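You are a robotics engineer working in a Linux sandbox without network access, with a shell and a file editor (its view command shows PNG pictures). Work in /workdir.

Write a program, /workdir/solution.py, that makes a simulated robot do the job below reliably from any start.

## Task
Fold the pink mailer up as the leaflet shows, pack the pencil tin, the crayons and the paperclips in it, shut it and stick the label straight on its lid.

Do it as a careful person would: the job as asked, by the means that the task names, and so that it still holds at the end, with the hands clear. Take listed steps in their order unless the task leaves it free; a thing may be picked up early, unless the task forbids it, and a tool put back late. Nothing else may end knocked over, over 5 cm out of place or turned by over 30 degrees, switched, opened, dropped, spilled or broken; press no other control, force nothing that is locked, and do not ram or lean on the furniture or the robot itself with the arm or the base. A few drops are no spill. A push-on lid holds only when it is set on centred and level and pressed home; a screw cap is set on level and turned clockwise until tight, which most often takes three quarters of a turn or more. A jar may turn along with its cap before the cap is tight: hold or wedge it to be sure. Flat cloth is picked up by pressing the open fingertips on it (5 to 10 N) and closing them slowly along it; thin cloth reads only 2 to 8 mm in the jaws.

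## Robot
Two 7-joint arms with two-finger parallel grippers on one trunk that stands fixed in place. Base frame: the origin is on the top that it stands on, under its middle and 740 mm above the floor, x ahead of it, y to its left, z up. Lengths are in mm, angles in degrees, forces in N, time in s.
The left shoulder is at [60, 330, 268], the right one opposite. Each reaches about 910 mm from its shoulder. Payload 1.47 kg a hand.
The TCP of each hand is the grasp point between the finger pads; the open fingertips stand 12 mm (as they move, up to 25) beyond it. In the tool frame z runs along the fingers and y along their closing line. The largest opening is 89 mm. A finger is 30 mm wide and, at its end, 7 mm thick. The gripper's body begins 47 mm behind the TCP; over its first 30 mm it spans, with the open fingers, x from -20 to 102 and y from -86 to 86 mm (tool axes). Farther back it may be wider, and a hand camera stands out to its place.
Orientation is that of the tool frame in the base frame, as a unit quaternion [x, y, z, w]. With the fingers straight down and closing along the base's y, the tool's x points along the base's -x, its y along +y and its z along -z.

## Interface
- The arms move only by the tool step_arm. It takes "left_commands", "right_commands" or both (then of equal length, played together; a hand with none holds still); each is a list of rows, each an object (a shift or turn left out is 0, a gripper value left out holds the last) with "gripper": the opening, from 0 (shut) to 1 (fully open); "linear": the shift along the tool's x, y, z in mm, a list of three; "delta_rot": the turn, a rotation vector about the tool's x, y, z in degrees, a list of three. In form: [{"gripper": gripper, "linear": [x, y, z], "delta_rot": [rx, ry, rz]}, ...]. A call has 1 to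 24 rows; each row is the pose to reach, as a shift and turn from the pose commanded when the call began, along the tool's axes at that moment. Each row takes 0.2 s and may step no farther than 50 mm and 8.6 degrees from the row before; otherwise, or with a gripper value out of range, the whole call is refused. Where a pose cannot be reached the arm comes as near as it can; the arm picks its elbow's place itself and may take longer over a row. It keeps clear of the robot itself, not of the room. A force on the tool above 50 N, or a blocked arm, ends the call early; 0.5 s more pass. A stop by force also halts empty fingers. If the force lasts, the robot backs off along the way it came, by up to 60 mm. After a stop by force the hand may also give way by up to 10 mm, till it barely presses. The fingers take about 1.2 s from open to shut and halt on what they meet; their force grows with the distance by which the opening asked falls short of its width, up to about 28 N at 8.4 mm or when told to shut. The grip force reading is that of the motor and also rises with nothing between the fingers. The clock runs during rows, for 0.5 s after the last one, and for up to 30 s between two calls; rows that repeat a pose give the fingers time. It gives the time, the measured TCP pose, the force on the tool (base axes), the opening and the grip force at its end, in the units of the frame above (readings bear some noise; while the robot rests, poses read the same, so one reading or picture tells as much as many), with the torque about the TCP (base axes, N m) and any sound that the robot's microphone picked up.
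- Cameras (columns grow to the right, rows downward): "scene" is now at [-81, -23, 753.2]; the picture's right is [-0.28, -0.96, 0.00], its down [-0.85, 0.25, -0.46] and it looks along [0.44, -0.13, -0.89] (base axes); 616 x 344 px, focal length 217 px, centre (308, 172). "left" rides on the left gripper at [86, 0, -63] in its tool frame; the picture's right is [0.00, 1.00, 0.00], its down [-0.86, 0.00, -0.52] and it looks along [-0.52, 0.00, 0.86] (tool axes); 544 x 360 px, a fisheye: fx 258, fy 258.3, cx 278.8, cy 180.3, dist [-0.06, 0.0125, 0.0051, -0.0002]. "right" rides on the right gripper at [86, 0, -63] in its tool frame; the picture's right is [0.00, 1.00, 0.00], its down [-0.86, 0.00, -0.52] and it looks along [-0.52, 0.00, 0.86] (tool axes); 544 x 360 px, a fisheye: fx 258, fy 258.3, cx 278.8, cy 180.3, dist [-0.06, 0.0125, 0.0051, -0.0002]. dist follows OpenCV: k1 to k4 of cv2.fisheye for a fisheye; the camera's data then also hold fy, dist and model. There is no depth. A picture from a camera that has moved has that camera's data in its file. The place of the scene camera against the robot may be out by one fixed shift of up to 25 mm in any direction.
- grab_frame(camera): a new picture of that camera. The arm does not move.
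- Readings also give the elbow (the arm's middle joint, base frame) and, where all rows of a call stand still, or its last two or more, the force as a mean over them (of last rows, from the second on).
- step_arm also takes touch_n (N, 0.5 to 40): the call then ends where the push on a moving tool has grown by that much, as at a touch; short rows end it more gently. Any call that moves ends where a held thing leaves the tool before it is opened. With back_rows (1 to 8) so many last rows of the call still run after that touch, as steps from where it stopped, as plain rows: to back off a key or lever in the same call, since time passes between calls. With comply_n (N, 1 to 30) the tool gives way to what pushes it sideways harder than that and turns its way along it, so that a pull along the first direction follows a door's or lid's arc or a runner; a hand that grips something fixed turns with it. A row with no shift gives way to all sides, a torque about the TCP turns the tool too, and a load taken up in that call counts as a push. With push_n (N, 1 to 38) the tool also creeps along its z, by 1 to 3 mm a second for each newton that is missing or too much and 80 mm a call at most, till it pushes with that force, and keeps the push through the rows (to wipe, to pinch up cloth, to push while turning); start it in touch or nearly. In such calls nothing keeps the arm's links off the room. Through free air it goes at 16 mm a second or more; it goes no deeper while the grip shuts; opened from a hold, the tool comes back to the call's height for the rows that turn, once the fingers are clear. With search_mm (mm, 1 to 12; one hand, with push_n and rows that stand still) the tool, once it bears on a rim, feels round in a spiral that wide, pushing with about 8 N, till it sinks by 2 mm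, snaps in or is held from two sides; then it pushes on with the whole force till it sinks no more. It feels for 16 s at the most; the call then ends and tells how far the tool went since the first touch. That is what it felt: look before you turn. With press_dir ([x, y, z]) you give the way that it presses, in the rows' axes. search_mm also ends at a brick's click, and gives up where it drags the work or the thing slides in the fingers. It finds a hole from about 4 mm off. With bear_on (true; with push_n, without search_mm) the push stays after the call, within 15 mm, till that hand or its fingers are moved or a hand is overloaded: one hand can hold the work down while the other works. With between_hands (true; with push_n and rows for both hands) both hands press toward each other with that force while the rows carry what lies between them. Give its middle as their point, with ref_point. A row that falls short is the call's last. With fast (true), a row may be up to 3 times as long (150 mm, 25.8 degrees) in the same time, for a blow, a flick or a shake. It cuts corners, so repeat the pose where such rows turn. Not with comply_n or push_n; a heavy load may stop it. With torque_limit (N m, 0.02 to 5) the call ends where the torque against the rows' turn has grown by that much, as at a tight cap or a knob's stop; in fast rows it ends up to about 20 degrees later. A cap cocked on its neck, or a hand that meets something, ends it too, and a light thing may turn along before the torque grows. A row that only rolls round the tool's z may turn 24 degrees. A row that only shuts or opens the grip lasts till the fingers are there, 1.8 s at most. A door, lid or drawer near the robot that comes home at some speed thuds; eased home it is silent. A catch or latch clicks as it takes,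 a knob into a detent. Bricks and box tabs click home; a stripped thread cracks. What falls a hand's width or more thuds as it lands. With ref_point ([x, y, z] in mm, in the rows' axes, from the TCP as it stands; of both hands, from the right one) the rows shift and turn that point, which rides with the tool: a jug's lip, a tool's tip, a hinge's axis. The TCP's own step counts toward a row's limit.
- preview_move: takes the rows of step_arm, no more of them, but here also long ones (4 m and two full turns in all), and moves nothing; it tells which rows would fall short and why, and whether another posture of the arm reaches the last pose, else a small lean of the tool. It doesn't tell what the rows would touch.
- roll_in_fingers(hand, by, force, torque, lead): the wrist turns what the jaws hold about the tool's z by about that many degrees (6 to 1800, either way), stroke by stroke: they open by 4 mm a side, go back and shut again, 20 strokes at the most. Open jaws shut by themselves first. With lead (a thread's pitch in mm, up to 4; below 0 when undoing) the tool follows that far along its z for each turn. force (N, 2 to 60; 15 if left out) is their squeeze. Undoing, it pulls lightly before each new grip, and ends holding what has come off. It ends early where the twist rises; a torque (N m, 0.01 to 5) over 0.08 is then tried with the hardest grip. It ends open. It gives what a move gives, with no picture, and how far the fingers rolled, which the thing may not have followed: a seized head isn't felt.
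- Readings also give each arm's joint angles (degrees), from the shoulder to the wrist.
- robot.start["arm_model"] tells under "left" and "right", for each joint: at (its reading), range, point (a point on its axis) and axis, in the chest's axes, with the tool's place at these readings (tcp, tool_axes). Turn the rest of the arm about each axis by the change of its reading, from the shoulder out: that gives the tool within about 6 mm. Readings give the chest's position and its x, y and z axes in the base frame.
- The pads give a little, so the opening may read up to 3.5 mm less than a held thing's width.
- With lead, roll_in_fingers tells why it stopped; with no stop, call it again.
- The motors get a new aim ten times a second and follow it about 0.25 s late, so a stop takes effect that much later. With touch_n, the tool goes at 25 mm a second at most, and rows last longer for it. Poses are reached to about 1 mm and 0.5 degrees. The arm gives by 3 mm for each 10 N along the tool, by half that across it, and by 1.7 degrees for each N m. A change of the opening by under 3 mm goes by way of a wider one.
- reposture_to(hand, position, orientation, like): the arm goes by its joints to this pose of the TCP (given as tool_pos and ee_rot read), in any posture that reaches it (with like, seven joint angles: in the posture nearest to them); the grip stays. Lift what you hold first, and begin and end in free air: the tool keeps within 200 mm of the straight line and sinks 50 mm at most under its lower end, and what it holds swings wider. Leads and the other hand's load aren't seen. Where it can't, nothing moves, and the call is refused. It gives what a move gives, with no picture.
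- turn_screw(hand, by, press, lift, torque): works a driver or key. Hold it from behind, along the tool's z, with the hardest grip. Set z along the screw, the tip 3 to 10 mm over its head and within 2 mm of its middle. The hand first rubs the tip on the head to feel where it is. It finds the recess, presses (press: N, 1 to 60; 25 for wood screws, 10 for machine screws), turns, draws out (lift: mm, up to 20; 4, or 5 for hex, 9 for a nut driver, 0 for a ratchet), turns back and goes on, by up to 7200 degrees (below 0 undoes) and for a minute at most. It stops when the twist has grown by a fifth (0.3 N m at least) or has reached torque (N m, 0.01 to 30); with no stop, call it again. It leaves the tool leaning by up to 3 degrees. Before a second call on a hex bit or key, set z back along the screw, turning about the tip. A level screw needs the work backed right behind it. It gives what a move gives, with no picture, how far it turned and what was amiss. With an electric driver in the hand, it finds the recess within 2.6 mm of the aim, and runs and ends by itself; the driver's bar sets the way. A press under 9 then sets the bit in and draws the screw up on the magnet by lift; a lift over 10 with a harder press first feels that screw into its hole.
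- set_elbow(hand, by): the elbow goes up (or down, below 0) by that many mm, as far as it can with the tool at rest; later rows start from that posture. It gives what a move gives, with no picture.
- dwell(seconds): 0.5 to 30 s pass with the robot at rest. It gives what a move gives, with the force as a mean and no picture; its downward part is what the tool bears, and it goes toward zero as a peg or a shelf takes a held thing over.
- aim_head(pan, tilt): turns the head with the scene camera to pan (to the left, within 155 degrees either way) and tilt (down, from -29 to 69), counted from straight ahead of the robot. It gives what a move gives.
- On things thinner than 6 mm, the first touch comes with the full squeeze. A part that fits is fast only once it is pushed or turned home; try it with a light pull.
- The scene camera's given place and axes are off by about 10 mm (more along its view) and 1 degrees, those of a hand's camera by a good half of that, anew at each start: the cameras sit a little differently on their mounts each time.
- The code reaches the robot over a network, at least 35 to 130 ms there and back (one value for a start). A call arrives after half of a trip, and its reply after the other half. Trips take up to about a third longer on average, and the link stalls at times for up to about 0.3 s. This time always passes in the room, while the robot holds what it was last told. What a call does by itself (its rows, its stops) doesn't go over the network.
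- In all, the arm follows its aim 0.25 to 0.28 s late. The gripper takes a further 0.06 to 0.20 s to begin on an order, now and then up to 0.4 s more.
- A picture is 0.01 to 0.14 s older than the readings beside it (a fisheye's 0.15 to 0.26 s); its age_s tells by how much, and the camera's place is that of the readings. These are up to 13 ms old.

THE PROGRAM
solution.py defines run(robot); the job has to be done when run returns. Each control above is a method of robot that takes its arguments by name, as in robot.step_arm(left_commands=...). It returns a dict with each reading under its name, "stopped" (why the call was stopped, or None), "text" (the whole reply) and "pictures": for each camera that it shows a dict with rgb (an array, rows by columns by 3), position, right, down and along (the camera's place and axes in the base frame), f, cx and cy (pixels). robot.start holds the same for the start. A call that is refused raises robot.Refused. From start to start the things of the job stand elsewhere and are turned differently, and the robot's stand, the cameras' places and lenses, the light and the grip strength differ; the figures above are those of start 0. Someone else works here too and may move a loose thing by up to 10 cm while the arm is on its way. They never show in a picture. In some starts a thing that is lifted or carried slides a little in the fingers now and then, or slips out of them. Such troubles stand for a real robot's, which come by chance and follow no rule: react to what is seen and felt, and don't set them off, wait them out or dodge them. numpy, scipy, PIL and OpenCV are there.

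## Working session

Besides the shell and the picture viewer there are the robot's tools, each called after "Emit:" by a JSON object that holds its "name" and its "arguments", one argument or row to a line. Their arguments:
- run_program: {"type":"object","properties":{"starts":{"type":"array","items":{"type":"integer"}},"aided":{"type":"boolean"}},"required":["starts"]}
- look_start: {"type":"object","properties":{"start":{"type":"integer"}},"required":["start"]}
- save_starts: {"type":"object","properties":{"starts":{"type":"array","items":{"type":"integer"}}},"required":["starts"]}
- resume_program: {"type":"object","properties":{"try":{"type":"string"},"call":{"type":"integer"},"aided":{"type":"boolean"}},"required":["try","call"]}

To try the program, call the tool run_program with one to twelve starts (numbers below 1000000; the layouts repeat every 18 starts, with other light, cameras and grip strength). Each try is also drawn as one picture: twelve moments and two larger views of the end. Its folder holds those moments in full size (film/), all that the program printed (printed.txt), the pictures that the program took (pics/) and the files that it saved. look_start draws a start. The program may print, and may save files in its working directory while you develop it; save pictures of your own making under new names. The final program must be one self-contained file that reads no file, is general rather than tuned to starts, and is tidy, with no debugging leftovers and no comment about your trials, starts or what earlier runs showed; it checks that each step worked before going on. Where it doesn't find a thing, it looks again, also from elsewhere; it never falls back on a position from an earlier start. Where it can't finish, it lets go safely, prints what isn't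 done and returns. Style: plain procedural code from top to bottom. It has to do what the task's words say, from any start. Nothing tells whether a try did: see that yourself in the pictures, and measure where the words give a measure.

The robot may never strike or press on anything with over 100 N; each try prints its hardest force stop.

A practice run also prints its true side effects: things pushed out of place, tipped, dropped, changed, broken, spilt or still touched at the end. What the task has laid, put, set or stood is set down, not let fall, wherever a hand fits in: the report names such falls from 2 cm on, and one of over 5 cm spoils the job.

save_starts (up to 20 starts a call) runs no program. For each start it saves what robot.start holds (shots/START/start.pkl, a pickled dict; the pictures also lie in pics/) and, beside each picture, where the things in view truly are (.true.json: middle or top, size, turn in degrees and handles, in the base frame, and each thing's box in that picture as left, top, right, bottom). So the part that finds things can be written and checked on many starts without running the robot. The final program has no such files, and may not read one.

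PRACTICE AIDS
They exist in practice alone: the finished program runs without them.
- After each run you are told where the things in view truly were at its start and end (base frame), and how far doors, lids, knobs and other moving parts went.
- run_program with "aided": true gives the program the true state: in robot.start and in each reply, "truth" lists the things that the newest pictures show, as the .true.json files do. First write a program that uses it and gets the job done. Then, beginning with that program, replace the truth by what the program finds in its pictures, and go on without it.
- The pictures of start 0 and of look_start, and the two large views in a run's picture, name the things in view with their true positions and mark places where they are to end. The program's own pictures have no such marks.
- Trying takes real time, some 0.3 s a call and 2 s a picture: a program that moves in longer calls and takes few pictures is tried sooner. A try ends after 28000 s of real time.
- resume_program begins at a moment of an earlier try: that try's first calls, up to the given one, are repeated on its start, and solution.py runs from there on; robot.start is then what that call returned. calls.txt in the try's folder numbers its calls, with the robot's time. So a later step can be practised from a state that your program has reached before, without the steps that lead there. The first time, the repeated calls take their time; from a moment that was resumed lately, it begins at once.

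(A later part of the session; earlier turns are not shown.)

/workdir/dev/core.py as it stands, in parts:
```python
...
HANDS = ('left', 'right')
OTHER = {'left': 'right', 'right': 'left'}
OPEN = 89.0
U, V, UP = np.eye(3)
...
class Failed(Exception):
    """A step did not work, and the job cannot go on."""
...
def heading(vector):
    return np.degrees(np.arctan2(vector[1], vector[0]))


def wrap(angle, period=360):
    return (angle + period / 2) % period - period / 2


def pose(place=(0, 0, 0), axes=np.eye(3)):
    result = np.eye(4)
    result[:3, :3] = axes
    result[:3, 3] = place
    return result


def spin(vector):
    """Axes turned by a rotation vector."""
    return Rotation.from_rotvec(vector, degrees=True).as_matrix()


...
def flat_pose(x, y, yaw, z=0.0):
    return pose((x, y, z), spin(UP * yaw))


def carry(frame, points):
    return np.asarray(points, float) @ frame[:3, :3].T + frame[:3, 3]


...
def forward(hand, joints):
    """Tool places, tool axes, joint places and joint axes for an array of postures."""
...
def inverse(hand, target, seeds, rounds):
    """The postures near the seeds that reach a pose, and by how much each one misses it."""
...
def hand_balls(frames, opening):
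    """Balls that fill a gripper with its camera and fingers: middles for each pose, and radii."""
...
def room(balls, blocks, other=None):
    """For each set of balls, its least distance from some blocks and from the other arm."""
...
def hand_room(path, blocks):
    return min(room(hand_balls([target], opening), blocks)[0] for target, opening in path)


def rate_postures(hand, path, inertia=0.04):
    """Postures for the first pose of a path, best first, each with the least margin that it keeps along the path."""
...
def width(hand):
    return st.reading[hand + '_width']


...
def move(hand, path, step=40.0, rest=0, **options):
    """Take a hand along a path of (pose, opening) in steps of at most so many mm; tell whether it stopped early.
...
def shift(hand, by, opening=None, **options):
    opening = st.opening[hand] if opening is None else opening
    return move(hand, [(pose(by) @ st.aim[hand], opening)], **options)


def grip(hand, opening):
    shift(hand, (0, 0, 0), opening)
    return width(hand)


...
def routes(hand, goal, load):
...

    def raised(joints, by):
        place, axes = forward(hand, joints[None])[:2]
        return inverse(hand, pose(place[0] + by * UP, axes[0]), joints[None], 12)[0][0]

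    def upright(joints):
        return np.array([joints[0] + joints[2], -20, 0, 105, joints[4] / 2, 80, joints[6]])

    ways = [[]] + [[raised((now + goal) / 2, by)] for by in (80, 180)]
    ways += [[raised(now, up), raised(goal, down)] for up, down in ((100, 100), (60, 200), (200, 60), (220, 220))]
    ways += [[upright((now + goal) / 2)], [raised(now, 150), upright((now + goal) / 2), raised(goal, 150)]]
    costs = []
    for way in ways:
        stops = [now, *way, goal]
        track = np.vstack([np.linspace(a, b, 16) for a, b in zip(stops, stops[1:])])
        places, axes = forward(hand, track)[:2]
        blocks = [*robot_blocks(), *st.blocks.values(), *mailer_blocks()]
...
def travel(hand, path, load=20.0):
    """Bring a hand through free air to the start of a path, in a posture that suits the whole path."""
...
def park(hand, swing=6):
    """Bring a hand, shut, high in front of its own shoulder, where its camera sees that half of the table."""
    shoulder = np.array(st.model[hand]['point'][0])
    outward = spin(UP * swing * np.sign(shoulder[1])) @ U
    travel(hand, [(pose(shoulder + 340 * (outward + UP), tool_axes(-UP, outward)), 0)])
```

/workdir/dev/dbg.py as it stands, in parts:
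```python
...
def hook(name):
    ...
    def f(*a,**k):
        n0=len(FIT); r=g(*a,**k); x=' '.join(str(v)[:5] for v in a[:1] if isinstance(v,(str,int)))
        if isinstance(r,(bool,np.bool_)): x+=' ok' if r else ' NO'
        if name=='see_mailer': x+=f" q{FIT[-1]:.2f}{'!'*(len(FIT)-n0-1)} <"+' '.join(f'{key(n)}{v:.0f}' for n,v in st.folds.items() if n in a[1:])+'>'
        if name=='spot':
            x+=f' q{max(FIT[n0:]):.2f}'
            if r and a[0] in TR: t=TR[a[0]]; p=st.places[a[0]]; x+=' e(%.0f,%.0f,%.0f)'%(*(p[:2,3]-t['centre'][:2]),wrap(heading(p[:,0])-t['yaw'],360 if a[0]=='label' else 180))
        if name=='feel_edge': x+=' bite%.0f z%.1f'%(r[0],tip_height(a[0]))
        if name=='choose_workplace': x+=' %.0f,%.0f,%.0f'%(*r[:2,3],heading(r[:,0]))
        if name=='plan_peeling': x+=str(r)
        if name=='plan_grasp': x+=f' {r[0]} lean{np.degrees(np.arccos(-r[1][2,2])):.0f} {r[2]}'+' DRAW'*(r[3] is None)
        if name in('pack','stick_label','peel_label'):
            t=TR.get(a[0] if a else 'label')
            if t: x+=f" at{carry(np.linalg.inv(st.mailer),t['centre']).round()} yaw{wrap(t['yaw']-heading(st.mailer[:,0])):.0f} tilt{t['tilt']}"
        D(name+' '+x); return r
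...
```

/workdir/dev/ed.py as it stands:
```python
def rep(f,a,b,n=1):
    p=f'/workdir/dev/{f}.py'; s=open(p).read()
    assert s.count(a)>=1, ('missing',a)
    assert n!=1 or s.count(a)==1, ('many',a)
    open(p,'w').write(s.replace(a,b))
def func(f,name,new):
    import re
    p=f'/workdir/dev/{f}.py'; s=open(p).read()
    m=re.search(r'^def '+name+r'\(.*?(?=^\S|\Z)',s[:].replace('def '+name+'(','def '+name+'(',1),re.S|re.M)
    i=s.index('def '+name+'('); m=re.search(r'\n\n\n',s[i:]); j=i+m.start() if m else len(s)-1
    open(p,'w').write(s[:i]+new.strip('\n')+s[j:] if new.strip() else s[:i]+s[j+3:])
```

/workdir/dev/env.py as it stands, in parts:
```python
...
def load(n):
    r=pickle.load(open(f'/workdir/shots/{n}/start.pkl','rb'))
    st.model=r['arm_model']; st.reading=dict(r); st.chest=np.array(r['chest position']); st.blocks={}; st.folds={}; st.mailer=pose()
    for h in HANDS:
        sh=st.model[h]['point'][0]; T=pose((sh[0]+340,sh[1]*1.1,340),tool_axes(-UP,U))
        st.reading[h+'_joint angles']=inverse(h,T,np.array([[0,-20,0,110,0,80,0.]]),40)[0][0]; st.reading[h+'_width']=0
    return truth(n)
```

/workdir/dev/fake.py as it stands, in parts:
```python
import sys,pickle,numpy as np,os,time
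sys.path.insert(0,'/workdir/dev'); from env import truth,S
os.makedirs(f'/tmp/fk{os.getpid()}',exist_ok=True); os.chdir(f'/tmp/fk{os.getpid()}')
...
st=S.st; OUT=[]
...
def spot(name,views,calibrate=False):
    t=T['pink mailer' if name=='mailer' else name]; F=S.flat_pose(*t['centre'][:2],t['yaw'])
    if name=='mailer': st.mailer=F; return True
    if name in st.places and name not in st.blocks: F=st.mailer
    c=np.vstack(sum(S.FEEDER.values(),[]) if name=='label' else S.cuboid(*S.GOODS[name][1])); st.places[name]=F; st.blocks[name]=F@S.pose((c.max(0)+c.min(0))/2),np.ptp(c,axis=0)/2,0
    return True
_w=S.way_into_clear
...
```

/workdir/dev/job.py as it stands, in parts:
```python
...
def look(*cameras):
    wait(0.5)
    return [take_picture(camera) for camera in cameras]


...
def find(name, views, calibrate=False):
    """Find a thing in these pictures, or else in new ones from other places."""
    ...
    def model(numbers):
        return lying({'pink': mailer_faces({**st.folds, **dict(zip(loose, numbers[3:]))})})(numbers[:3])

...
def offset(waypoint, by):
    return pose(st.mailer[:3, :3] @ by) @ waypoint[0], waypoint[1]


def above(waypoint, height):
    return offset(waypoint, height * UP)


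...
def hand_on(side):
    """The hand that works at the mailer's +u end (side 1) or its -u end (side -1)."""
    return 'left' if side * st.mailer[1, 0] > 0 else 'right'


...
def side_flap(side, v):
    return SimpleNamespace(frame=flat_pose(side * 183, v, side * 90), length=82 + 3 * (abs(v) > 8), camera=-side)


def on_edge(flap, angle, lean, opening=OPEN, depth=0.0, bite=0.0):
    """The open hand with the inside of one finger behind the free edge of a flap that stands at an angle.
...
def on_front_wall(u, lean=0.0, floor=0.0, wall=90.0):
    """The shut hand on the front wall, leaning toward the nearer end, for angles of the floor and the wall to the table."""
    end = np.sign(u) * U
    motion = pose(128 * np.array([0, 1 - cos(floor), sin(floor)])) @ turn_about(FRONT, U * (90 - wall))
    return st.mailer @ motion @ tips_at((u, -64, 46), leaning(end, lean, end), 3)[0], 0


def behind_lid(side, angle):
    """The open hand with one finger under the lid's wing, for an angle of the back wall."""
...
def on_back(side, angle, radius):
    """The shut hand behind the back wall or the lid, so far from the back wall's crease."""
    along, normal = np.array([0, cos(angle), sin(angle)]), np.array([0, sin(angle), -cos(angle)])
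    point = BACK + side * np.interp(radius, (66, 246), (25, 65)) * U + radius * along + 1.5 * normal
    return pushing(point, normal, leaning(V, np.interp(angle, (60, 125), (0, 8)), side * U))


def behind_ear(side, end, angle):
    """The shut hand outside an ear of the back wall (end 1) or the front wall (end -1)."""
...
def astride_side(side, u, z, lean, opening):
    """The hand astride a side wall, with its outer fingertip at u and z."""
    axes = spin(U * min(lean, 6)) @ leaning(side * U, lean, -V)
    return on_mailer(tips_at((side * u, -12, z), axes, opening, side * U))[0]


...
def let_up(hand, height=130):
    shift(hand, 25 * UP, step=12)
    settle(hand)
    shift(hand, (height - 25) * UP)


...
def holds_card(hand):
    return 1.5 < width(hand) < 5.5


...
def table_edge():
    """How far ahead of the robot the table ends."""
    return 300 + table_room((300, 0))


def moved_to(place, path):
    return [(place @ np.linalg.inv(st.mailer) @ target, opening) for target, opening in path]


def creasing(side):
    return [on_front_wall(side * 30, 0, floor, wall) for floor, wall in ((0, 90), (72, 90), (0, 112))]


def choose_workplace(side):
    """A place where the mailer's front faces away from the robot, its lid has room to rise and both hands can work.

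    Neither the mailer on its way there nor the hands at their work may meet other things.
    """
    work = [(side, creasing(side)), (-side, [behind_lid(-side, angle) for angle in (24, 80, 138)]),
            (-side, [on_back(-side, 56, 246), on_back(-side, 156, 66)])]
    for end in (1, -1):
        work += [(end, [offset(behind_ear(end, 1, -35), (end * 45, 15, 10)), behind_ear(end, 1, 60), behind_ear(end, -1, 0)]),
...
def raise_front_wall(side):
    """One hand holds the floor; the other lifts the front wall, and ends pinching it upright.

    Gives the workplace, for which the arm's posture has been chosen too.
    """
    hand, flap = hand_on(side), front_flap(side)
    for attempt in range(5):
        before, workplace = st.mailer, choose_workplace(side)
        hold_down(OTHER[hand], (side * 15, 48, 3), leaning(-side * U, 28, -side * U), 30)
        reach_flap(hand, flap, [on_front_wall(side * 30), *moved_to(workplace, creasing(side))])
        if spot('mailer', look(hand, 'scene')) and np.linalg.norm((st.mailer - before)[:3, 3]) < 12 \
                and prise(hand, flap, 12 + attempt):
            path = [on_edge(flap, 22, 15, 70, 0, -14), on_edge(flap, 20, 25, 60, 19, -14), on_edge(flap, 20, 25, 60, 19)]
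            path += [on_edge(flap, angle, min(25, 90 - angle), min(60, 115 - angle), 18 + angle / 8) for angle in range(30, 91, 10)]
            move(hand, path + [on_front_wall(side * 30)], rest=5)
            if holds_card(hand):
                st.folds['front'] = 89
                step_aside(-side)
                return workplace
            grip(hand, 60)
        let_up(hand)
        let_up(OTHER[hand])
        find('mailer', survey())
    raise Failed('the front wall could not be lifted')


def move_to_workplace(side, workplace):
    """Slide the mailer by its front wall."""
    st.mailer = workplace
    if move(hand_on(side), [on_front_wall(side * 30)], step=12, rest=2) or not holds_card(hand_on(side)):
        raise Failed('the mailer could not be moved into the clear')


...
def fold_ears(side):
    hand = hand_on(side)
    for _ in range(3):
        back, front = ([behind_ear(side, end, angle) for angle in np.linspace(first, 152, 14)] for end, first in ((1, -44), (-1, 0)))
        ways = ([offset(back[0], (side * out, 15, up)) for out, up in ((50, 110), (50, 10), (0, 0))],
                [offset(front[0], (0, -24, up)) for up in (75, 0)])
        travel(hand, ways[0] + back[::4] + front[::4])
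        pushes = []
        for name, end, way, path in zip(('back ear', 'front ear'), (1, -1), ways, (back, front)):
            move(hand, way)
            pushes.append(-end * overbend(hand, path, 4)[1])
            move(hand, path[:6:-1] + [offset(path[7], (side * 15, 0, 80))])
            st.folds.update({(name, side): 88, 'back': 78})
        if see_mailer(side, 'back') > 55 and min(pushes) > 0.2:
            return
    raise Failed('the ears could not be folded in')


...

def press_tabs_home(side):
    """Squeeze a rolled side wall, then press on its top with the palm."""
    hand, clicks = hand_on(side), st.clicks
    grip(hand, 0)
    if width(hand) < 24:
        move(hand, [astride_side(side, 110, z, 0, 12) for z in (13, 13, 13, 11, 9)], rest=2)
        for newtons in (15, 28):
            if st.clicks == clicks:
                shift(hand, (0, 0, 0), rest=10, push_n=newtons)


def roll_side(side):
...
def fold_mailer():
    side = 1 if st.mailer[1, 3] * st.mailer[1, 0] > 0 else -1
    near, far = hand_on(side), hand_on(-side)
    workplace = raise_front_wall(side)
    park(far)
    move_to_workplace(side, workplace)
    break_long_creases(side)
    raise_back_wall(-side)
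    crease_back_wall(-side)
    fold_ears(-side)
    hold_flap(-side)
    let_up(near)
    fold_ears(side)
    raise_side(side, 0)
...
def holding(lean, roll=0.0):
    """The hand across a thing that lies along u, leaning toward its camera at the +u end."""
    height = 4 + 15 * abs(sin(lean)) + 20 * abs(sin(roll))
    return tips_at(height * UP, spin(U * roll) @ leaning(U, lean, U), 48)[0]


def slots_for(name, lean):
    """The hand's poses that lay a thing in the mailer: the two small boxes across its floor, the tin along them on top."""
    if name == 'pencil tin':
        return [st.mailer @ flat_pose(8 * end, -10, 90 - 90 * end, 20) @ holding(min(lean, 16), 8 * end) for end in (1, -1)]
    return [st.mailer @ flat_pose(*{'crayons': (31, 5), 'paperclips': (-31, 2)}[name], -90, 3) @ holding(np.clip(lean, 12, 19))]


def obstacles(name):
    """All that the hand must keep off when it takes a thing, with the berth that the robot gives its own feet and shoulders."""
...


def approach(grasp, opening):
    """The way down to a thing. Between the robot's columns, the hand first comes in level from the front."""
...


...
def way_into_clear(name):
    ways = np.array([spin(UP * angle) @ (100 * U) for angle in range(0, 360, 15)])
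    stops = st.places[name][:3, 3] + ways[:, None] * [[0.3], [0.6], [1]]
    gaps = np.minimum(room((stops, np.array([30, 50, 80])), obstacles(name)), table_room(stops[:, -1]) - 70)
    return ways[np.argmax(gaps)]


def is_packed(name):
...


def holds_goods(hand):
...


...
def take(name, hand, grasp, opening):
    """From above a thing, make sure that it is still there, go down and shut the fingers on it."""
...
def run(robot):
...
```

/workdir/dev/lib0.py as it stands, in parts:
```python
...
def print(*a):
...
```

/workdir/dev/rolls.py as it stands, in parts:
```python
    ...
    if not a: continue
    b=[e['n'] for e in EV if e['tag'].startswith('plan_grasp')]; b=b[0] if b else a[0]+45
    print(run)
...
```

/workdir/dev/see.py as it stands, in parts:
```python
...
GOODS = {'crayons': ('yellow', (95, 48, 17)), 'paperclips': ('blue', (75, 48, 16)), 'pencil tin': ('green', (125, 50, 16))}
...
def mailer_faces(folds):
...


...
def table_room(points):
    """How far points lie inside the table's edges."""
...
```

View /workdir/pics/a.png

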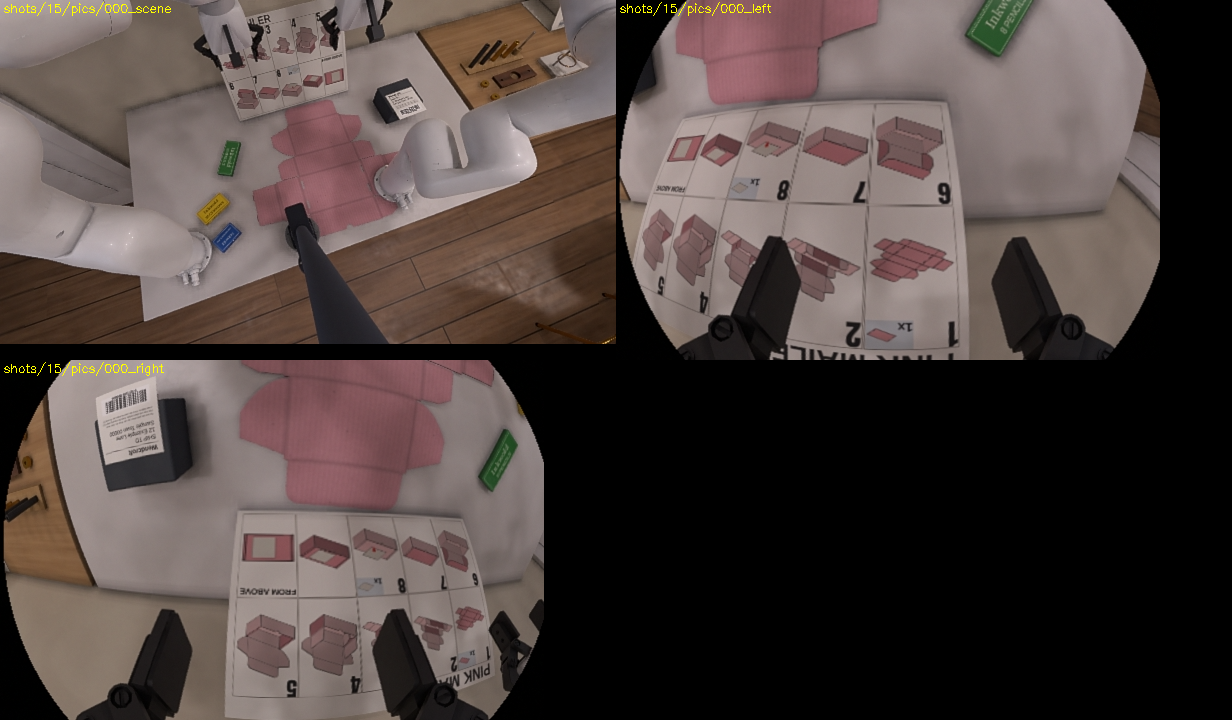

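```bash
cd /workdir
python - <<'E'
import sys; sys.path.insert(0,'/workdir/dev')
from ed import *
func('job','press_tabs_home','''
def press_tabs_home(side):
    """Squeeze a rolled side wall, then press on its top with the palm while the fingers nudge its tabs over their slots."""
    hand, clicks = hand_on(side), st.clicks
    grip(hand, 0)
    if width(hand) < 24:
        move(hand, [astride_side(side, 110, z, 0, 12) for z in (13, 13, 13, 11, 9)], rest=2)
        for newtons, opening in ((15, 12), (18, 8.5), (26, 5), (26, 12), (26, 8.5)):
            if st.clicks == clicks:
                shift(hand, (0, 0, 0), opening, rest=10, push_n=newtons, bear_on=True)
''')
rep('job',"[offset(front[0], (0, -24, up)) for up in (75, 0)])","[offset(front[0], (0, -out, up)) for out, up in ((45, 85), (42, 20), (24, 0))])")
func('job','choose_workplace','''
def slide_to(x, y, yaw, bend):
    """The mailer's poses on its way to a place; with a bend above 1 it goes sideways first, with one below 1 forward."""
    (x0, y0), yaw0 = st.mailer[:2, 3], heading(st.mailer[:, 0])
    return [flat_pose(x0 + (x - x0) * ahead, y0 + (y - y0) * aside, yaw0 + wrap(yaw - yaw0) * aside)
            for ahead, aside in np.linspace(0.1, 1, 10)[:, None] ** np.maximum((bend, 1 / bend), 1)]


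def choose_workplace(side):
    """The way to a place where the mailer's front faces away from the robot, its lid has room to rise and both hands can work.

    Neither the mailer on its way there nor the hands at their work may meet other things.
    """
    work = [(side, creasing(side)), (-side, [behind_lid(-side, angle) for angle in (24, 80, 138)]),
            (-side, [on_back(-side, 56, 246), on_back(-side, 156, 66)])]
    for end in (1, -1):
        work += [(end, [offset(behind_ear(end, 1, -35), (end * 45, 15, 10)), behind_ear(end, 1, 60), behind_ear(end, -1, 0)]),
                 (end, [on_edge(side_flap(end, -34 * (end != side)), 0, 4, bite=-14), astride_side(end, 275, 60, 45, 64)])]
    balls = [hand_balls([target], opening) for _, path in work for target, opening in moved_to(pose(), path)]
    middles, radii = np.concatenate([ball[0] for ball in balls], 1), np.concatenate([ball[1] for ball in balls])
    rim = np.vstack([np.linspace(face, np.roll(face, 1, axis=0), 7).reshape(-1, 3) for face in mailer_faces({'front': 90})]) + 7 * UP
    lid, things = rim[rim[:, 1] > 139], list(st.blocks.values())
    posts = [(-10, 0)] + [st.model[hand]['point'][0][:2] for hand in HANDS]

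    def crowding(x, y, yaw, bend):
        goal, slide = flat_pose(x, y, yaw), np.array([carry(place, rim) for place in slide_to(x, y, yaw, bend)])
        gaps = np.linalg.norm(carry(goal, lid)[:, None, :2] - posts, axis=2).min(0)
        lacks = [*(5 * (10 - room((slide, 0), things))), 3 * (8 - room((carry(goal, middles), radii), things)[0]),
                 3 * (60 - gaps[0]), 3 * (76 - gaps[1:].min()), 0.4 * (x + 46 - table_edge()), bend != 1,
                 3 * (20 - table_room(carry(goal, [(176, 46, 0), (-176, 46, 0)])).min())]
        return np.maximum(lacks, 0).sum() + 0.05 * abs(abs(y) - 175) + 0.3 * abs(yaw - 90) + 0.05 * abs(x - 380)

    farthest, best = min(table_edge() - 30, 396), (np.inf, None)
    places = [(farthest - back, np.sign(st.mailer[1, 3]) * y, yaw)
              for back in (0, 16, 36) for y in range(55, 261, 15) for yaw in range(75, 106, 5)]
    options = [min((crowding(*place, bend), place, bend) for bend in (1, 4, 0.25)) for place in places]
    for cost, place, bend in sorted(options)[:40]:
        for end, path in work:
            if cost < best[0]:
                cost += max(22 - rate_postures(hand_on(end), moved_to(flat_pose(*place), path))[1][0], 0)
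        best = min(best, (cost, (*place, bend)), key=lambda option: option[0])
    return slide_to(*best[1])
''')
rep('job',"Gives the workplace, for which the arm's posture has been chosen too.","Gives the way to the workplace, for which the arm's posture has been chosen too.")
rep('job',"before, workplace = st.mailer, choose_workplace(side)","before, way = st.mailer, choose_workplace(side)")
rep('job',"*moved_to(workplace, creasing(side))])","*moved_to(way[-1], creasing(side))])")
rep('job',"                return workplace\n","                return way\n")
func('job','move_to_workplace','''
def move_to_workplace(side, way):
    """Slide the mailer by its front wall."""
    path = [moved_to(place, [on_front_wall(side * 30)])[0] for place in way]
    st.mailer = way[-1]
    if move(hand_on(side), path, step=12, rest=2) or not holds_card(hand_on(side)):
        raise Failed('the mailer could not be moved into the clear')
''')
rep('job',"    workplace = raise_front_wall(side)\n    park(far)\n    move_to_workplace(side, workplace)","    way = raise_front_wall(side)\n    park(far)\n    move_to_workplace(side, way)")
rep('dbg',"(*r[:2,3],heading(r[:,0]))","(*r[-1][:2,3],heading(r[-1][:,0]))")
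E
./b core see job dbg; cat dev/fake.py
```

```text
22:11:54
import sys,pickle,numpy as np,os,time
sys.path.insert(0,'/workdir/dev'); from env import truth,S
os.makedirs(f'/tmp/fk{os.getpid()}',exist_ok=True); os.chdir(f'/tmp/fk{os.getpid()}')
from scipy.spatial.transform import Rotation
st=S.st; OUT=[]
def where():
    f=sys._getframe(2); n=[]
    while f and len(n)<2:
        if f.f_code.co_name not in('f','move','shift','travel','reposture','overbend','<genexpr>','let_up','grip','step_arm','reposture_to','tv','ob'): n.append(f.f_code.co_name+':'+str(f.f_lineno))
        f=f.f_back
    return n[0] if n[0].split(':')[0] not in('hold_down','see_mailer','park','reach_flap','take_front_wall') else n[0].split(':')[0]+'<'+n[1]
class Fake:
    class Refused(Exception): pass
    def __init__(s,n):
        s.start=pickle.load(open(f'/workdir/shots/{n}/start.pkl','rb')); s.r={k:v for k,v in s.start.items() if k not in('pictures','arm_model')}; s.low={}
    def put(s,h,T,q):
        d=T[:3,3]-s.r[h+'_tool_pos']; s.r=dict(s.r)
        if np.linalg.norm(d)>.01: s.r[h+'_contact_force']=(-14*d/np.linalg.norm(d)*('peel' not in where())).tolist()
        q,miss=S.inverse(h,T,np.array([q]),10)
        s.r[h+'_tool_pos']=T[:3,3].tolist(); s.r[h+'_ee_rot']=Rotation.from_matrix(T[:3,:3]).as_quat().tolist(); s.r[h+'_joint angles']=q[0].round(1).tolist()
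        st.reading=s.r; b=S.limb_balls(h,q); w=where()
        for k,g in (('miss',25-5*miss[0]),('arm',S.room(b,[(S.pose((0,0,9000)),0,0)],S.OTHER[h])[0]),('robot',S.room((b[0][:,2:],b[1][2:]),S.robot_blocks())[0]),('feeder',S.room(b,[st.blocks['label']])[0] if 'label' in st.blocks and 'peel' not in w else 99)):
            if g<s.low.get((k,w,h[0]),12): s.low[k,w,h[0]]=round(g)
    def reposture_to(s,hand,position,orientation,like):
        for q in np.linspace(s.r[hand+'_joint angles'],like,7)[1:-1]:
            p,a=S.forward(hand,q[None])[:2]; s.put(hand,S.pose(p[0],a[0]),q)
            mb=S.mailer_blocks()
            if mb:
                g=S.room(S.limb_balls(hand,q[None]),mb)[0]; k=('box',(lambda:where())(),hand[0])
                if g<s.low.get(k,8): s.low[k]=round(g)
        s.put(hand,S.pose(position,Rotation.from_quat(orientation).as_matrix()),like); s.r['time']+=2.5; return s.r
    def step_arm(s,**kw):
        s.r['heard']='click'*('push_n' in kw)
        for h in S.HANDS:
            if h+'_commands' in kw:
                T0=S.pose(s.r[h+'_tool_pos'],Rotation.from_quat(s.r[h+'_ee_rot']).as_matrix()); last=None
                for c in kw[h+'_commands']:
                    s.r[h+'_width']=max(48 if (lambda:where())().startswith(('pack','take:')) or s.r[h+'_width']==48 else 3,c['gripper']*89); s.r['time']+=.2
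                    if c!=last: s.put(h,T0@S.pose(c['linear'],S.spin(c['delta_rot'])),s.r[h+'_joint angles'])
                    last=c
                if 'push_n' in kw: s.r[h+'_contact_force']=[0,0,kw['push_n']]
        s.r['time']+=.6
        return s.r
    def dwell(s,seconds): s.r['time']+=seconds; return s.r
    def aim_head(s,**k): return s.r
_tv=S.travel
def tv(hand,path,load=20.):
    q,m=S.rate_postures(hand,path,load/500)
    if m[0]<18 or (q[0,5]<0 and abs(q[0,4])>90): OUT.append(f"{(lambda:where())()}{hand[0].upper()}={m[0]:.0f}{'f'*int(q[0,5]<0)}")
    if os.environ.get('V') and os.environ['V'] in (lambda:where())(): OUT.append(f"\n{n}  {hand[0]} {path[0][0][:3,3].round()} cam{S.heading(path[0][0][:,0]):.0f} lean{np.degrees(np.arccos(-path[0][0][2,2])):.0f} {q[0].round()} m{m[0]:.0f}".replace('.','').replace('  ',' '))
    return _tv(hand,path,load)
S.travel=tv; S.D=lambda t:OUT.append(t) if t.startswith(('choose','plan_p')) else None; S.look=lambda *c:[]; S.FIT+= [1]
S.fit_outline=lambda v,m,g,*a:(S.FIT.append(1),(np.array(g),1))[1]
def spot(name,views,calibrate=False):
    t=T['pink mailer' if name=='mailer' else name]; F=S.flat_pose(*t['centre'][:2],t['yaw'])
    if name=='mailer': st.mailer=F; return True
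    if name in st.places and name not in st.blocks: F=st.mailer
    c=np.vstack(sum(S.FEEDER.values(),[]) if name=='label' else S.cuboid(*S.GOODS[name][1])); st.places[name]=F; st.blocks[name]=F@S.pose((c.max(0)+c.min(0))/2),np.ptp(c,axis=0)/2,0
    return True
_w=S.way_into_clear
def wic(name):
    w=_w(name); T[name]['centre']=np.array([*T[name]['centre'][:2],0])+w; OUT.append(f'DRAW{name}{w.round()}'); return w
S.way_into_clear=wic
S.spot=spot; _ob=S.overbend; CN=[0]
def ob(*a):
    _ob(*a); f=sys._getframe(1); return np.array([0,-f.f_locals.get('end',1),0.])
S.overbend=ob; _th=S.tip_height; S.tip_height=lambda h:min(_th(h),75)
if __name__=='__main__':
    for n in map(int,sys.argv[1:]):
        T=truth(n); OUT.clear(); e={8:378,16:378,15:640}.get(n,426); S.find_table=lambda v:np.array([[1,0,-e],[-1,0,-250.]])
        for k,d in (('pencil tin',(250,-650)),('crayons',(60,-620)),('paperclips',(350,-520))):
            if k not in T: T[k]=dict(centre=d,yaw=0); OUT.append('?'+k)
        open('out.txt','w'); r=Fake(n); so=sys.stdout; sys.stdout=open('/dev/null','w'); S.run(r); sys.stdout=so; print(n,' '.join(OUT),'|',' '.join(f'{k[0]}@{k[1]}{k[2].upper()}={v}' for k,v in r.low.items()),'|',' '.join(l.strip() for l in open('out.txt') if 'EXTRA' not in l and 'is folded' not in l)[-200:],flush=True)
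```

```bash
cd /workdir && python - <<'E'
import sys; sys.path.insert(0,'/workdir/dev')
from ed import *
rep('dbg',"(*r[-1][:2,3],heading(r[-1][:,0]))","(*r[-1][:2,3],heading(r[-1][:,0]))+' gap%.0f'%min(room((carry(p,np.vstack([np.linspace(f,np.roll(f,1,0),20).reshape(-1,3) for f in mailer_faces({'front':90})])+7*UP)[None],0),list(st.blocks.values()))[0] for p in r)")
E
./b core see job dbg; ./f 0 1 2 5 8 16 10 9 | cut -c1-520
```

```text
22:12:01
0 choose_workplace -1 380,-115,95 gap39 fold_ears:1138L=-0f fold_ears:1138R=16 pack:1343R=25f plan_peeling ('left', 1, 24, 1) | miss@break_long_creases:1084R=-2087 miss@break_long_creases:1085R=-2033 robot@crease_back_wall:1119L=11 box@lower_lid:1427L=-5 | end 694 real 32 cpu 32
1 choose_workplace -1 396,-70,90 gap18 fold_ears:1138L=0 fold_ears:1138R=14f plan_peeling ('left', 1, 24, -1) | arm@hold_down<break_long_creases:1078L=3 robot@break_long_creases:1084R=-41 robot@break_long_creases:1085R=-41 box@lower_lid:1427L=-5 | end 687 real 33 cpu 33
2 choose_workplace -1 380,-145,90 gap21 hold_down<break_long_creases:1078L=4 fold_ears:1138L=11 fold_ears:1138R=25f plan_peeling ('left', 1, 24, 1) | arm@hold_down<break_long_creases:1078L=-11 arm@break_long_creases:1084R=9 robot@break_long_creases:1084R=-15 robot@break_long_creases:1085R=-15 arm@break_long_creases:1085R=7 box@lower_lid:1427L=-6 | end 679 real 36 cpu 36
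5 choose_workplace -1 380,-55,80 gap7 raise_back_wall:1102L=18 fold_ears:1138R=-6f plan_peeling ('left', 1, 24, 1) | miss@break_long_creases:1084R=-1788 miss@break_long_creases:1085R=-1763 feeder@fold_ears:1141L=-26 feeder@fold_ears:1142L=-11 robot@fold_ears:1138R=4 robot@fold_ears:1141R=4 box@lower_lid:1427L=-6 | end 689 real 34 cpu 33
8 choose_workplace -1 348,-115,95 gap34 reach_flap<raise_front_wall:1050R=17 crease_back_wall:1118L=10 fold_ears:1138L=-10f fold_ears:1138R=20f DRAWcrayons[87. 50.  0.] fold_wing:1400R=12 plan_peeling ('left', 1, 24, -1) | miss@break_long_creases:1084R=-2077 miss@break_long_creases:1085R=-2025 robot@raise_back_wall:1103L=1 robot@crease_back_wall:1118L=1 robot@crease_back_wall:1119L=-6 miss@crease_back_wall:1125L=-84 box@lower_lid:1427L=-3 | end 708 real 44 cpu 44
9 choose_workplace 1 380,130,95 gap6 fold_ears:1138R=14 fold_ears:1138L=11f DRAWpencil tin[ 87. -50.   0.] plan_peeling ('left', 1, 24, 1) | arm@hold_down<break_long_creases:1078R=6 robot@break_long_creases:1084L=-22 robot@break_long_creases:1085L=-22 feeder@fold_ears:1141L=9 feeder@fold_ears:1142L=-4 feeder@raise_side:1157L=-4 feeder@raise_side:1158L=10 feeder@roll_side:1200L=2 feeder@roll_side:1202L=7 box@lower_lid:1427R=-6 | end 725 real 32 cpu 32
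10 choose_workplace 1 396,205,100 gap15 fold_ears:1138L=20f pack:1343R=16 plan_peeling ('left', 1, 24, 1) | miss@break_long_creases:1084L=-2080 miss@break_long_creases:1085L=-2029 box@pack:1343R=-1 box@pack:1354R=-1 box@lower_lid:1427R=-6 | end 709 real 30 cpu 30
16 choose_workplace -1 348,-85,80 gap10 reach_flap<raise_front_wall:1050R=7 hold_down<hold_flap:902R=25f fold_ears:1138L=7 fold_ears:1138R=-26f | miss@break_long_creases:1084R=-1862 miss@break_long_creases:1085R=-1833 | Stopped: the right hand cannot reach its work. Not done: folding the mailer, packing it, shutting it, sticking the label on. end 218 real 11 cpu 11
```

```bash
cd /workdir && python - <<'E'
import pickle,numpy as np
for run,a,b in (('061_start8',298,316),('061_start3',281,286),('061_start3',305,310)):
  L=pickle.load(open(f'/workdir/runs/{run}/log.pkl','rb'))
  for n,name,kw,r in L:
    h=kw.get('hand') or ('left' if 'left_commands' in kw else 'right')
    if a<=n<=b and name not in('grab_frame','dwell'): print(n,name[:4],h[0],round(r['time']),np.round(r[h+'_tool_pos']).astype(int),np.round(r[h+'_joint angles']).astype(int),r[h+'_width'],[(k+':'+str(v))[:150] for k,v in r.items() if 'reach' in k or 'clear' in k])
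E
```

```text
298 step r 583 [ 165 -462   32] [-134  -58   96  152 -134  -48   77] 65.7 []
299 step r 585 [ 165 -462   32] [-134  -58   96  152 -134  -48   77] 48.2 []
300 step r 587 [ 210 -444  129] [-123  -60   80  143 -146  -67   85] 48.2 []
302 step r 592 [ 574 -281  391] [ -76  -52   54  127 -100  -28  107] 48.2 []
304 step r 595 [ 573 -253  464] [ -91  -59   51  104 -111  -51  165] 48.2 []
306 step r 598 [ 558 -242  662] [-92 -58  37  99 -90 -46 175] 48.2 ['right hand out of reach, approached as far as the arm can:row 10 (row 10: joint 7 at its end (1 is at the shoulder); short by 4.0 mm and 1.0 degrees)']
308 step r 601 [ 500 -308  786] [-74 -46  28  99 -88 -26 176] 48.2 ['right hand out of reach, approached as far as the arm can:row 9 (row 9: joint 7 at its end (1 is at the shoulder); short by 24.0 mm and 5.0 degrees)']
309 repo r 602 [ 500 -307  846] [-101  -43   29   72  -93  -43  173] 48.2 []
311 step r 607 [ 472 -443  859] [-28 -27  12  90 -45  30 109] 48.2 []
312 repo r 610 [310 -90 359] [ 35 -13   0 108  12 100  40] 48.2 []
313 repo r 612 [310 -89 158] [ 34  -7   2 136  14  67  33] 48.2 []
314 step r 613 [309 -88 124] [ 34  -4   3 138  14  61  32] 48.2 []
315 step r 617 [310 -88  44] [ 34   7   4 141  16  47  29] 48.2 []
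316 step r 618 [310 -88  44] [ 34   7   4 141  16  47  29] 59.2 []
281 step l 522 [ 220 -159  138] [   6   22   69  125  -36   40 -148] 48.1 []
282 repo l 523 [ 220 -159  357] [ -26   12  105  102  -16   70 -162] 48.1 []
284 step l 526 [ 258 -105  323] [ -16  -11   84  104   -6   76 -114] 48.1 []
285 repo l 528 [282 -24 403] [ 40 -14  26 104 -18  87 -50] 48.1 []
286 repo l 531 [349 150 378] [101 -36 -51 108 -17 102  59] 48.1 []
305 step l 561 [ 321 -283  138] [  69   36    0   85   -8   50 -142] 48.1 []
306 repo l 564 [407 -85 297] [ 86   2 -31 108 -16  57 -40] 48.1 []
308 step l 569 [356  88 159] [ 76  -6 -40 133   4  61  38] 48.1 []
309 step l 570 [355  89 122] [ 76  -1 -40 136   8  55  34] 48.1 []
310 step l 575 [357  88  34] [ 76  15 -39 138  25  43  20] 48.1 []
```

```bash
cd /workdir && python - <<'E'
import sys; sys.path.insert(0,'/workdir/dev')
from ed import *
rep('core','''    def raised(joints, by):
        place, axes = forward(hand, joints[None])[:2]
        return inverse(hand, pose(place[0] + by * UP, axes[0]), joints[None], 12)[0][0]
''','''    def raised(joints, by, ahead=0):
        place, axes = forward(hand, joints[None])[:2]
        return inverse(hand, pose(place[0] + (ahead, 0, by), axes[0]), joints[None], 12)[0][0]
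''')
rep('core',"[[raised((now + goal) / 2, by)] for by in (80, 180)]","[[raised((now + goal) / 2, *by)] for by in ((80, 0), (180, 0), (0, 70), (0, -70), (60, -130))]")
func('job','choose_workplace','''
def folding_work(side):
    """The hands' most cramped paths in folding, each with the end of the mailer whose hand takes it."""
    work = [(side, creasing(side)), (-side, [behind_lid(-side, angle) for angle in (24, 80, 138)]),
            (-side, [on_back(-side, 56, 246), on_back(-side, 156, 66)])]
    for end in (1, -1):
        work += [(end, [offset(behind_ear(end, 1, -44), (end * 50, 15, 10)), behind_ear(end, 1, 60), behind_ear(end, -1, 0)]),
                 (end, [on_edge(side_flap(end, -34 * (end != side)), 0, 4, bite=-14), astride_side(end, 275, 60, 45, 64)])]
    return work


def space_needed(side):
    """In the mailer's frame: marks along the edges of the blank, and balls that fill the hands at their work."""
    rim = np.vstack([np.linspace(face, np.roll(face, 1, axis=0), 7).reshape(-1, 3) for face in mailer_faces({'front': 90})])
    balls = [hand_balls([target], opening) for _, path in folding_work(side) for target, opening in moved_to(pose(), path)]
    return rim + 7 * UP, np.vstack([ball[0][0] for ball in balls]), np.concatenate([ball[1] for ball in balls])


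def swept(way, rim, middles, radii):
    """Balls for all the space that the blank takes on its way, and the hands at its end."""
    marks = np.vstack([carry(place, rim) for place in way])
    return np.vstack([marks, carry(way[-1], middles)])[None], np.append(np.zeros(len(marks)), radii)


def choose_workplace(side):
    """The way to a place where the mailer's front faces away from the robot, its lid has room to rise and both hands can work."""
    space = space_needed(side)
    lid = space[0][space[0][:, 1] > 139]
    posts = [(-10, 0)] + [st.model[hand]['point'][0][:2] for hand in HANDS]

    def crowding(x, y, yaw, bend):
        goal, balls = flat_pose(x, y, yaw), swept(slide_to(x, y, yaw, bend), *space)
        gaps = np.linalg.norm(carry(goal, lid)[:, None, :2] - posts, axis=2).min(0)
        lacks = [min(5 * (15 - room(balls, [block])[0]), 12 if name in GOODS else 500) for name, block in st.blocks.items()]
        lacks += [3 * (60 - gaps[0]), 3 * (76 - gaps[1:].min()), 0.4 * (x + 46 - table_edge()), bend != 1,
                  3 * (20 - table_room(carry(goal, [(176, 46, 0), (-176, 46, 0)])).min())]
        return np.maximum(lacks, 0).sum() + 0.05 * abs(abs(y) - 175) + 0.3 * abs(yaw - 90) + 0.05 * abs(x - 380)

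    farthest, best = min(table_edge() - 30, 396), (np.inf, None)
    places = [(farthest - back, np.sign(st.mailer[1, 3]) * y, yaw)
              for back in (0, 16, 36) for y in range(70, 261, 15) for yaw in range(75, 106, 5)]
    options = [min((crowding(*place, bend), place, bend) for bend in (1, 4, 0.25)) for place in places]
    for cost, place, bend in sorted(options)[:60]:
        for end, path in folding_work(side):
            if cost < best[0]:
                cost += max(22 - rate_postures(hand_on(end), moved_to(flat_pose(*place), path))[1][0], 0)
        best = min(best, (cost, (*place, bend)), key=lambda option: option[0])
    return slide_to(*best[1])


def clear_workplace(side):
    """Choose the way to the workplace, and set aside the goods that the mailer or the hands would sweep along."""
    way = choose_workplace(side)
    balls = swept(way, *space_needed(side))
    for attempt in range(8):
        names = [name for name in GOODS if room(balls, [st.blocks[name]])[0] < 12]
        if not names:
            return way
        carry_over(names[0], attempt, balls)
    raise Failed('no room could be made for folding')
''')
rep('job',"before, way = st.mailer, choose_workplace(side)","before, way = st.mailer, clear_workplace(side)")
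func('job','way_into_clear','')
func('job','plan_grasp','''
def way_aside(name, hand, keep_free):
    """The shortest shift that takes a thing within easy reach and leaves room all round it, also from some balls."""
    ways = np.array([spin(UP * angle) @ (far * U) for angle in range(0, 360, 10) for far in range(80, 401, 20)])
    stops = st.places[name][:3, 3] + ways[:, None] * [[0.25], [0.5], [0.75], [1]]
    ends, radius = stops[:, -1], GOODS[name][1][0] / 2 + 25
    reach = np.linalg.norm(ends - st.model[hand]['point'][0], axis=1)
    gaps = [room((stops + 110 * UP, np.array([45, 60, 75, 80])), obstacles(name)), table_room(ends) - radius,
            room((stops[:, -1:] + 8 * UP, radius), obstacles(name)), reach - 260, 680 - reach, np.full(len(ways), 10)]
    gaps += [(np.linalg.norm(ends - st.model[OTHER[hand]]['point'][0], axis=1) - 190) / 2]
    if keep_free:
        gaps += [(np.linalg.norm(ends[:, None] - keep_free[0], axis=2) - keep_free[1]).min(1) - radius]
    return ways[np.argmax(np.min(gaps, axis=0) - np.linalg.norm(ways, axis=1) / 50)]


def plan_grasp(name, caution, keep_free):
    """The hand, its pose on a thing, its opening and its pose for setting the thing down that leave the most room.

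    Also tells whether the thing is only set aside: to keep some space free, or because it can only be taken awkwardly.
    """
    place, others, overhang = st.places[name], obstacles(name), GOODS[name][1][0] / 2 - 10
    options = sorted((abs(lean - 12) / 3 + abs(twist) / 3 + abs(roll) + 8 * (along > 0) + 8 * aside,
                      end + twist, lean, roll, along, aside) for aside in {True, bool(keep_free)} for end in (0, 180)
                     for twist, along in ((0, 0), (-22, 0), (22, 0), (0, overhang))[:3 + aside]
                     for lean in (12, 2, 19, 28, 40)[:4 + (along > 0)] for roll in (0, -7, 7))
    best = -np.inf, None
    for hand in sorted(HANDS, key=lambda hand: np.linalg.norm(place[:3, 3] - st.model[hand]['point'][0])):
        margins = [rate_postures(hand, [above((slot, 0), 120), (slot, 0)])[1][0] for slot in slots_for(name, 12)]
        way = way_aside(name, hand, keep_free)
        for cost, turn, lean, roll, along, aside in options:
            grasp, opening = flat_pose(0, 0, turn) @ pose(along * U) @ holding(lean, roll), 66 if turn % 180 == 0 else 80
            goal = pose(way) @ place @ grasp if aside else slots_for(name, lean)[np.argmax(margins)]
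            path = approach(place @ grasp, opening) + aside * [(pose(way / 2) @ place @ grasp, 48), (goal, 48)]
            score = min(25 + 6 * (hand_room(path[:4] + path[5:], others) - caution), 35 if aside else max(margins), 35) - cost
            if score > best[0]:
                postures, ratings = rate_postures(hand, path)
                score = min(score, ratings[0] - cost - (6 if aside else 30) * (postures[0, 5] < 0))
            if score > best[0]:
                best = score, (hand, grasp, opening, goal, aside)
    return best[1]
''')
func('job','pack','''
def withdraw(hand):
    move(hand, approach(st.aim[hand], st.opening[hand])[2::-2], step=25)


def carry_over(name, attempt, keep_free=None):
    """Take a thing and lay it in the mailer or aside; then see where it has come to lie."""
    hand, grasp, opening, goal, aside = plan_grasp(name, 1.5 * attempt, keep_free)
    way = approach(st.places[name] @ grasp, opening)
    park(OTHER[hand])
    travel(hand, way + aside * [((way[-1][0] + goal) / 2, 0), (goal, 0)])
    move(hand, way[2:3])
    take(name, hand, grasp, opening)
    if holds_goods(hand) and aside:
        move(hand, [above((stop, 0), 26) for stop in (st.aim[hand], goal)], step=15)
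    elif holds_goods(hand):
        del st.blocks[name]
        withdraw(hand)
        if holds_goods(hand):
            travel(hand, [above((goal, 0), 125), (goal, 0)], load=70)
            move(hand, [above((goal, 0), 90)], rest=1)
    if holds_goods(hand):
        move(hand, [above((goal, 0), -6)], touch_n=5)
    grip(hand, min(max(width(hand), 48) + 11, OPEN))
    if aside or st.aim[hand][2, 3] < 80 and np.linalg.norm((st.aim[hand] - goal)[:2, 3]) > 30:
        withdraw(hand)
    else:
        let_up(hand, 150)
    find(name, look(hand))


def pack(name):
    for attempt in range(8):
        carry_over(name, attempt)
        if is_packed(name):
            del st.blocks[name]
            return
    raise Failed(f'the {name} could not be packed')
''')
rep('dbg',"+' DRAW'*(r[3] is None)","+(' ASIDE%.0f,%.0f'%tuple(r[3][:2,3]))*r[4]")
s=open('/workdir/dev/fake.py').read()
i=s.index('_w=S.way_into_clear'); j=s.index('S.spot=spot')
s=s[:i]+'''_w=S.plan_grasp; PEND={}
def wic(name,*a):
    r=_w(name,*a)
    if r[4]: PEND[name]=[2,(r[3]@np.linalg.inv(r[1]))[:3,3]]; OUT.append(f'ASIDE{name[:3]}{r[0][0]}{PEND[name][1][:2].round()}')
    return r
S.plan_grasp=wic
'''+s[j:]
s=s.replace("def spot(name,views,calibrate=False):\n","def spot(name,views,calibrate=False):\n    if name in PEND:\n        PEND[name][0]-=1\n        if not PEND[name][0]: T[name]['centre']=PEND.pop(name)[1]\n").replace("startswith(('pack','take:'))","startswith(('take:',))").replace("or s.r[h+'_width']==48 else","or s.r[h+'_width']==48 and c['gripper']==0 else")
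open('/workdir/dev/fake.py','w').write(s)
E
./b core see job dbg; ./f 0 1 2 3 5 7 8 9 10 12 13 16 17 | sed -E 's/ (miss|robot|arm)@break_long[^ ]*//g; s/ box@lower_lid[^ ]*//; s/plan_peeling \([^)]*\)//' | cut -c1-420
```

```text
22:15:54
0 choose_workplace -1 380,-115,95 gap39 fold_ears:1163L=-0f fold_ears:1163R=16 ASIDEpapr[ 230. -543.] carry_over:1382R=25f  | robot@crease_back_wall:1144L=11 | end 703 real 46 cpu 46
1 choose_workplace -1 380,-160,90 gap-7 ASIDEpapr[ 354. -545.] reach_flap<raise_front_wall:1075R=18 fold_ears:1163L=17 fold_ears:1163R=14  | | end 690 real 34 cpu 34
2 choose_workplace -1 380,-160,90 gap24 hold_down<break_long_creases:1103L=0 fold_ears:1163L=17 fold_ears:1163R=14  | arm@hold_down<break_long_creases:1103L=-15 | end 680 real 40 cpu 40
3 choose_workplace 1 380,160,90 gap68 fold_ears:1163R=17 fold_ears:1163L=14 ASIDEcral[ 248. -205.]  | | end 703 real 43 cpu 43
5 choose_workplace -1 380,-130,90 gap-8 ASIDEpapr[ 249. -588.] hold_down<break_long_creases:1103L=5 fold_ears:1163L=7 fold_ears:1163R=21f  | arm@hold_down<break_long_creases:1103L=-10 miss@crease_back_wall:1150L=1 | end 703 real 32 cpu 32
7 choose_workplace 1 396,115,90 gap11 fold_ears:1163R=8 fold_ears:1163L=22f ASIDEpenl[  89. -119.]  | | end 733 real 42 cpu 42
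8 choose_workplace -1 348,-115,95 gap34 reach_flap<raise_front_wall:1075R=17 crease_back_wall:1143L=10 fold_ears:1163L=-10f fold_ears:1163R=20f ASIDEcrar[ 290. -488.] fold_wing:1445R=12  | robot@raise_back_wall:1128L=1 robot@crease_back_wall:1143L=1 robot@crease_back_wall:1144L=-6 miss@crease_back_wall:1150L=-84 | end 723 real 50 cpu 51
9 choose_workplace 1 396,100,95 gap-8 ASIDEcrar[ 340. -303.] fold_ears:1163R=14 fold_ears:1163L=8f  | arm@hold_down<break_long_creases:1103R=8 miss@leave_front_wall:936L=-699 miss@leave_front_wall:937L=-694 miss@hold_down<hold_flap:902L=-640 robot@carry_over:1391L=4 | end 725 real 41 cpu 41
10 choose_workplace 1 380,160,90 gap-8 ASIDEcrar[ 288. -485.] fold_ears:1163R=17 fold_ears:1163L=14 carry_over:1382R=16  | box@carry_over:1391R=-1 | end 710 real 32 cpu 33
12 choose_workplace 1 380,160,90 gap16 fold_ears:1163R=17 fold_ears:1163L=14 carry_over:1382L=3  | robot@carry_over:1383L=-12 robot@take:1369L=-1 robot@withdraw:1374L=-13 | end 699 real 32 cpu 32
13 choose_workplace 1 380,160,90 gap-8 ASIDEpapl[ 133. -126.] hold_down<raise_front_wall:1074R=8 reach_flap<raise_front_wall:1075L=18 fold_ears:1163R=17 fold_ears:1163L=14 ASIDEpenl[ 198. -170.]  | robot@withdraw:1374L=-6 arm@hold_down<raise_front_wall:1074R=-45 robot@hold_down<raise_front_wall:1074R=-12 robot@bear_down:317R=-12 robot@step_aside:913R=-11 miss@step_aside:914R=-114 | end 727 real 44 cpu 44
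16 choose_workplace -1 348,-100,100 gap-8 ASIDEpapr[ 268. -683.] reach_flap<raise_front_wall:1075R=17 crease_back_wall:1143L=7 fold_ears:1163L=-15f fold_ears:1163R=13 fold_wing:1445R=12  | robot@raise_back_wall:1128L=-4 robot@crease_back_wall:1143L=-3 robot@crease_back_wall:1144L=-9 miss@crease_back_wall:1150L=-136 robot@fold_ears:1166L=4 | end 715 real 37 cpu 37
17 choose_workplace 1 396,175,95 gap16 fold_ears:1163L=11  | robot@carry_over:1383L=8 robot@take:1369L=2 robot@take:1370L=3 robot@withdraw:1374L=2 | end 699 real 43 cpu 42
```

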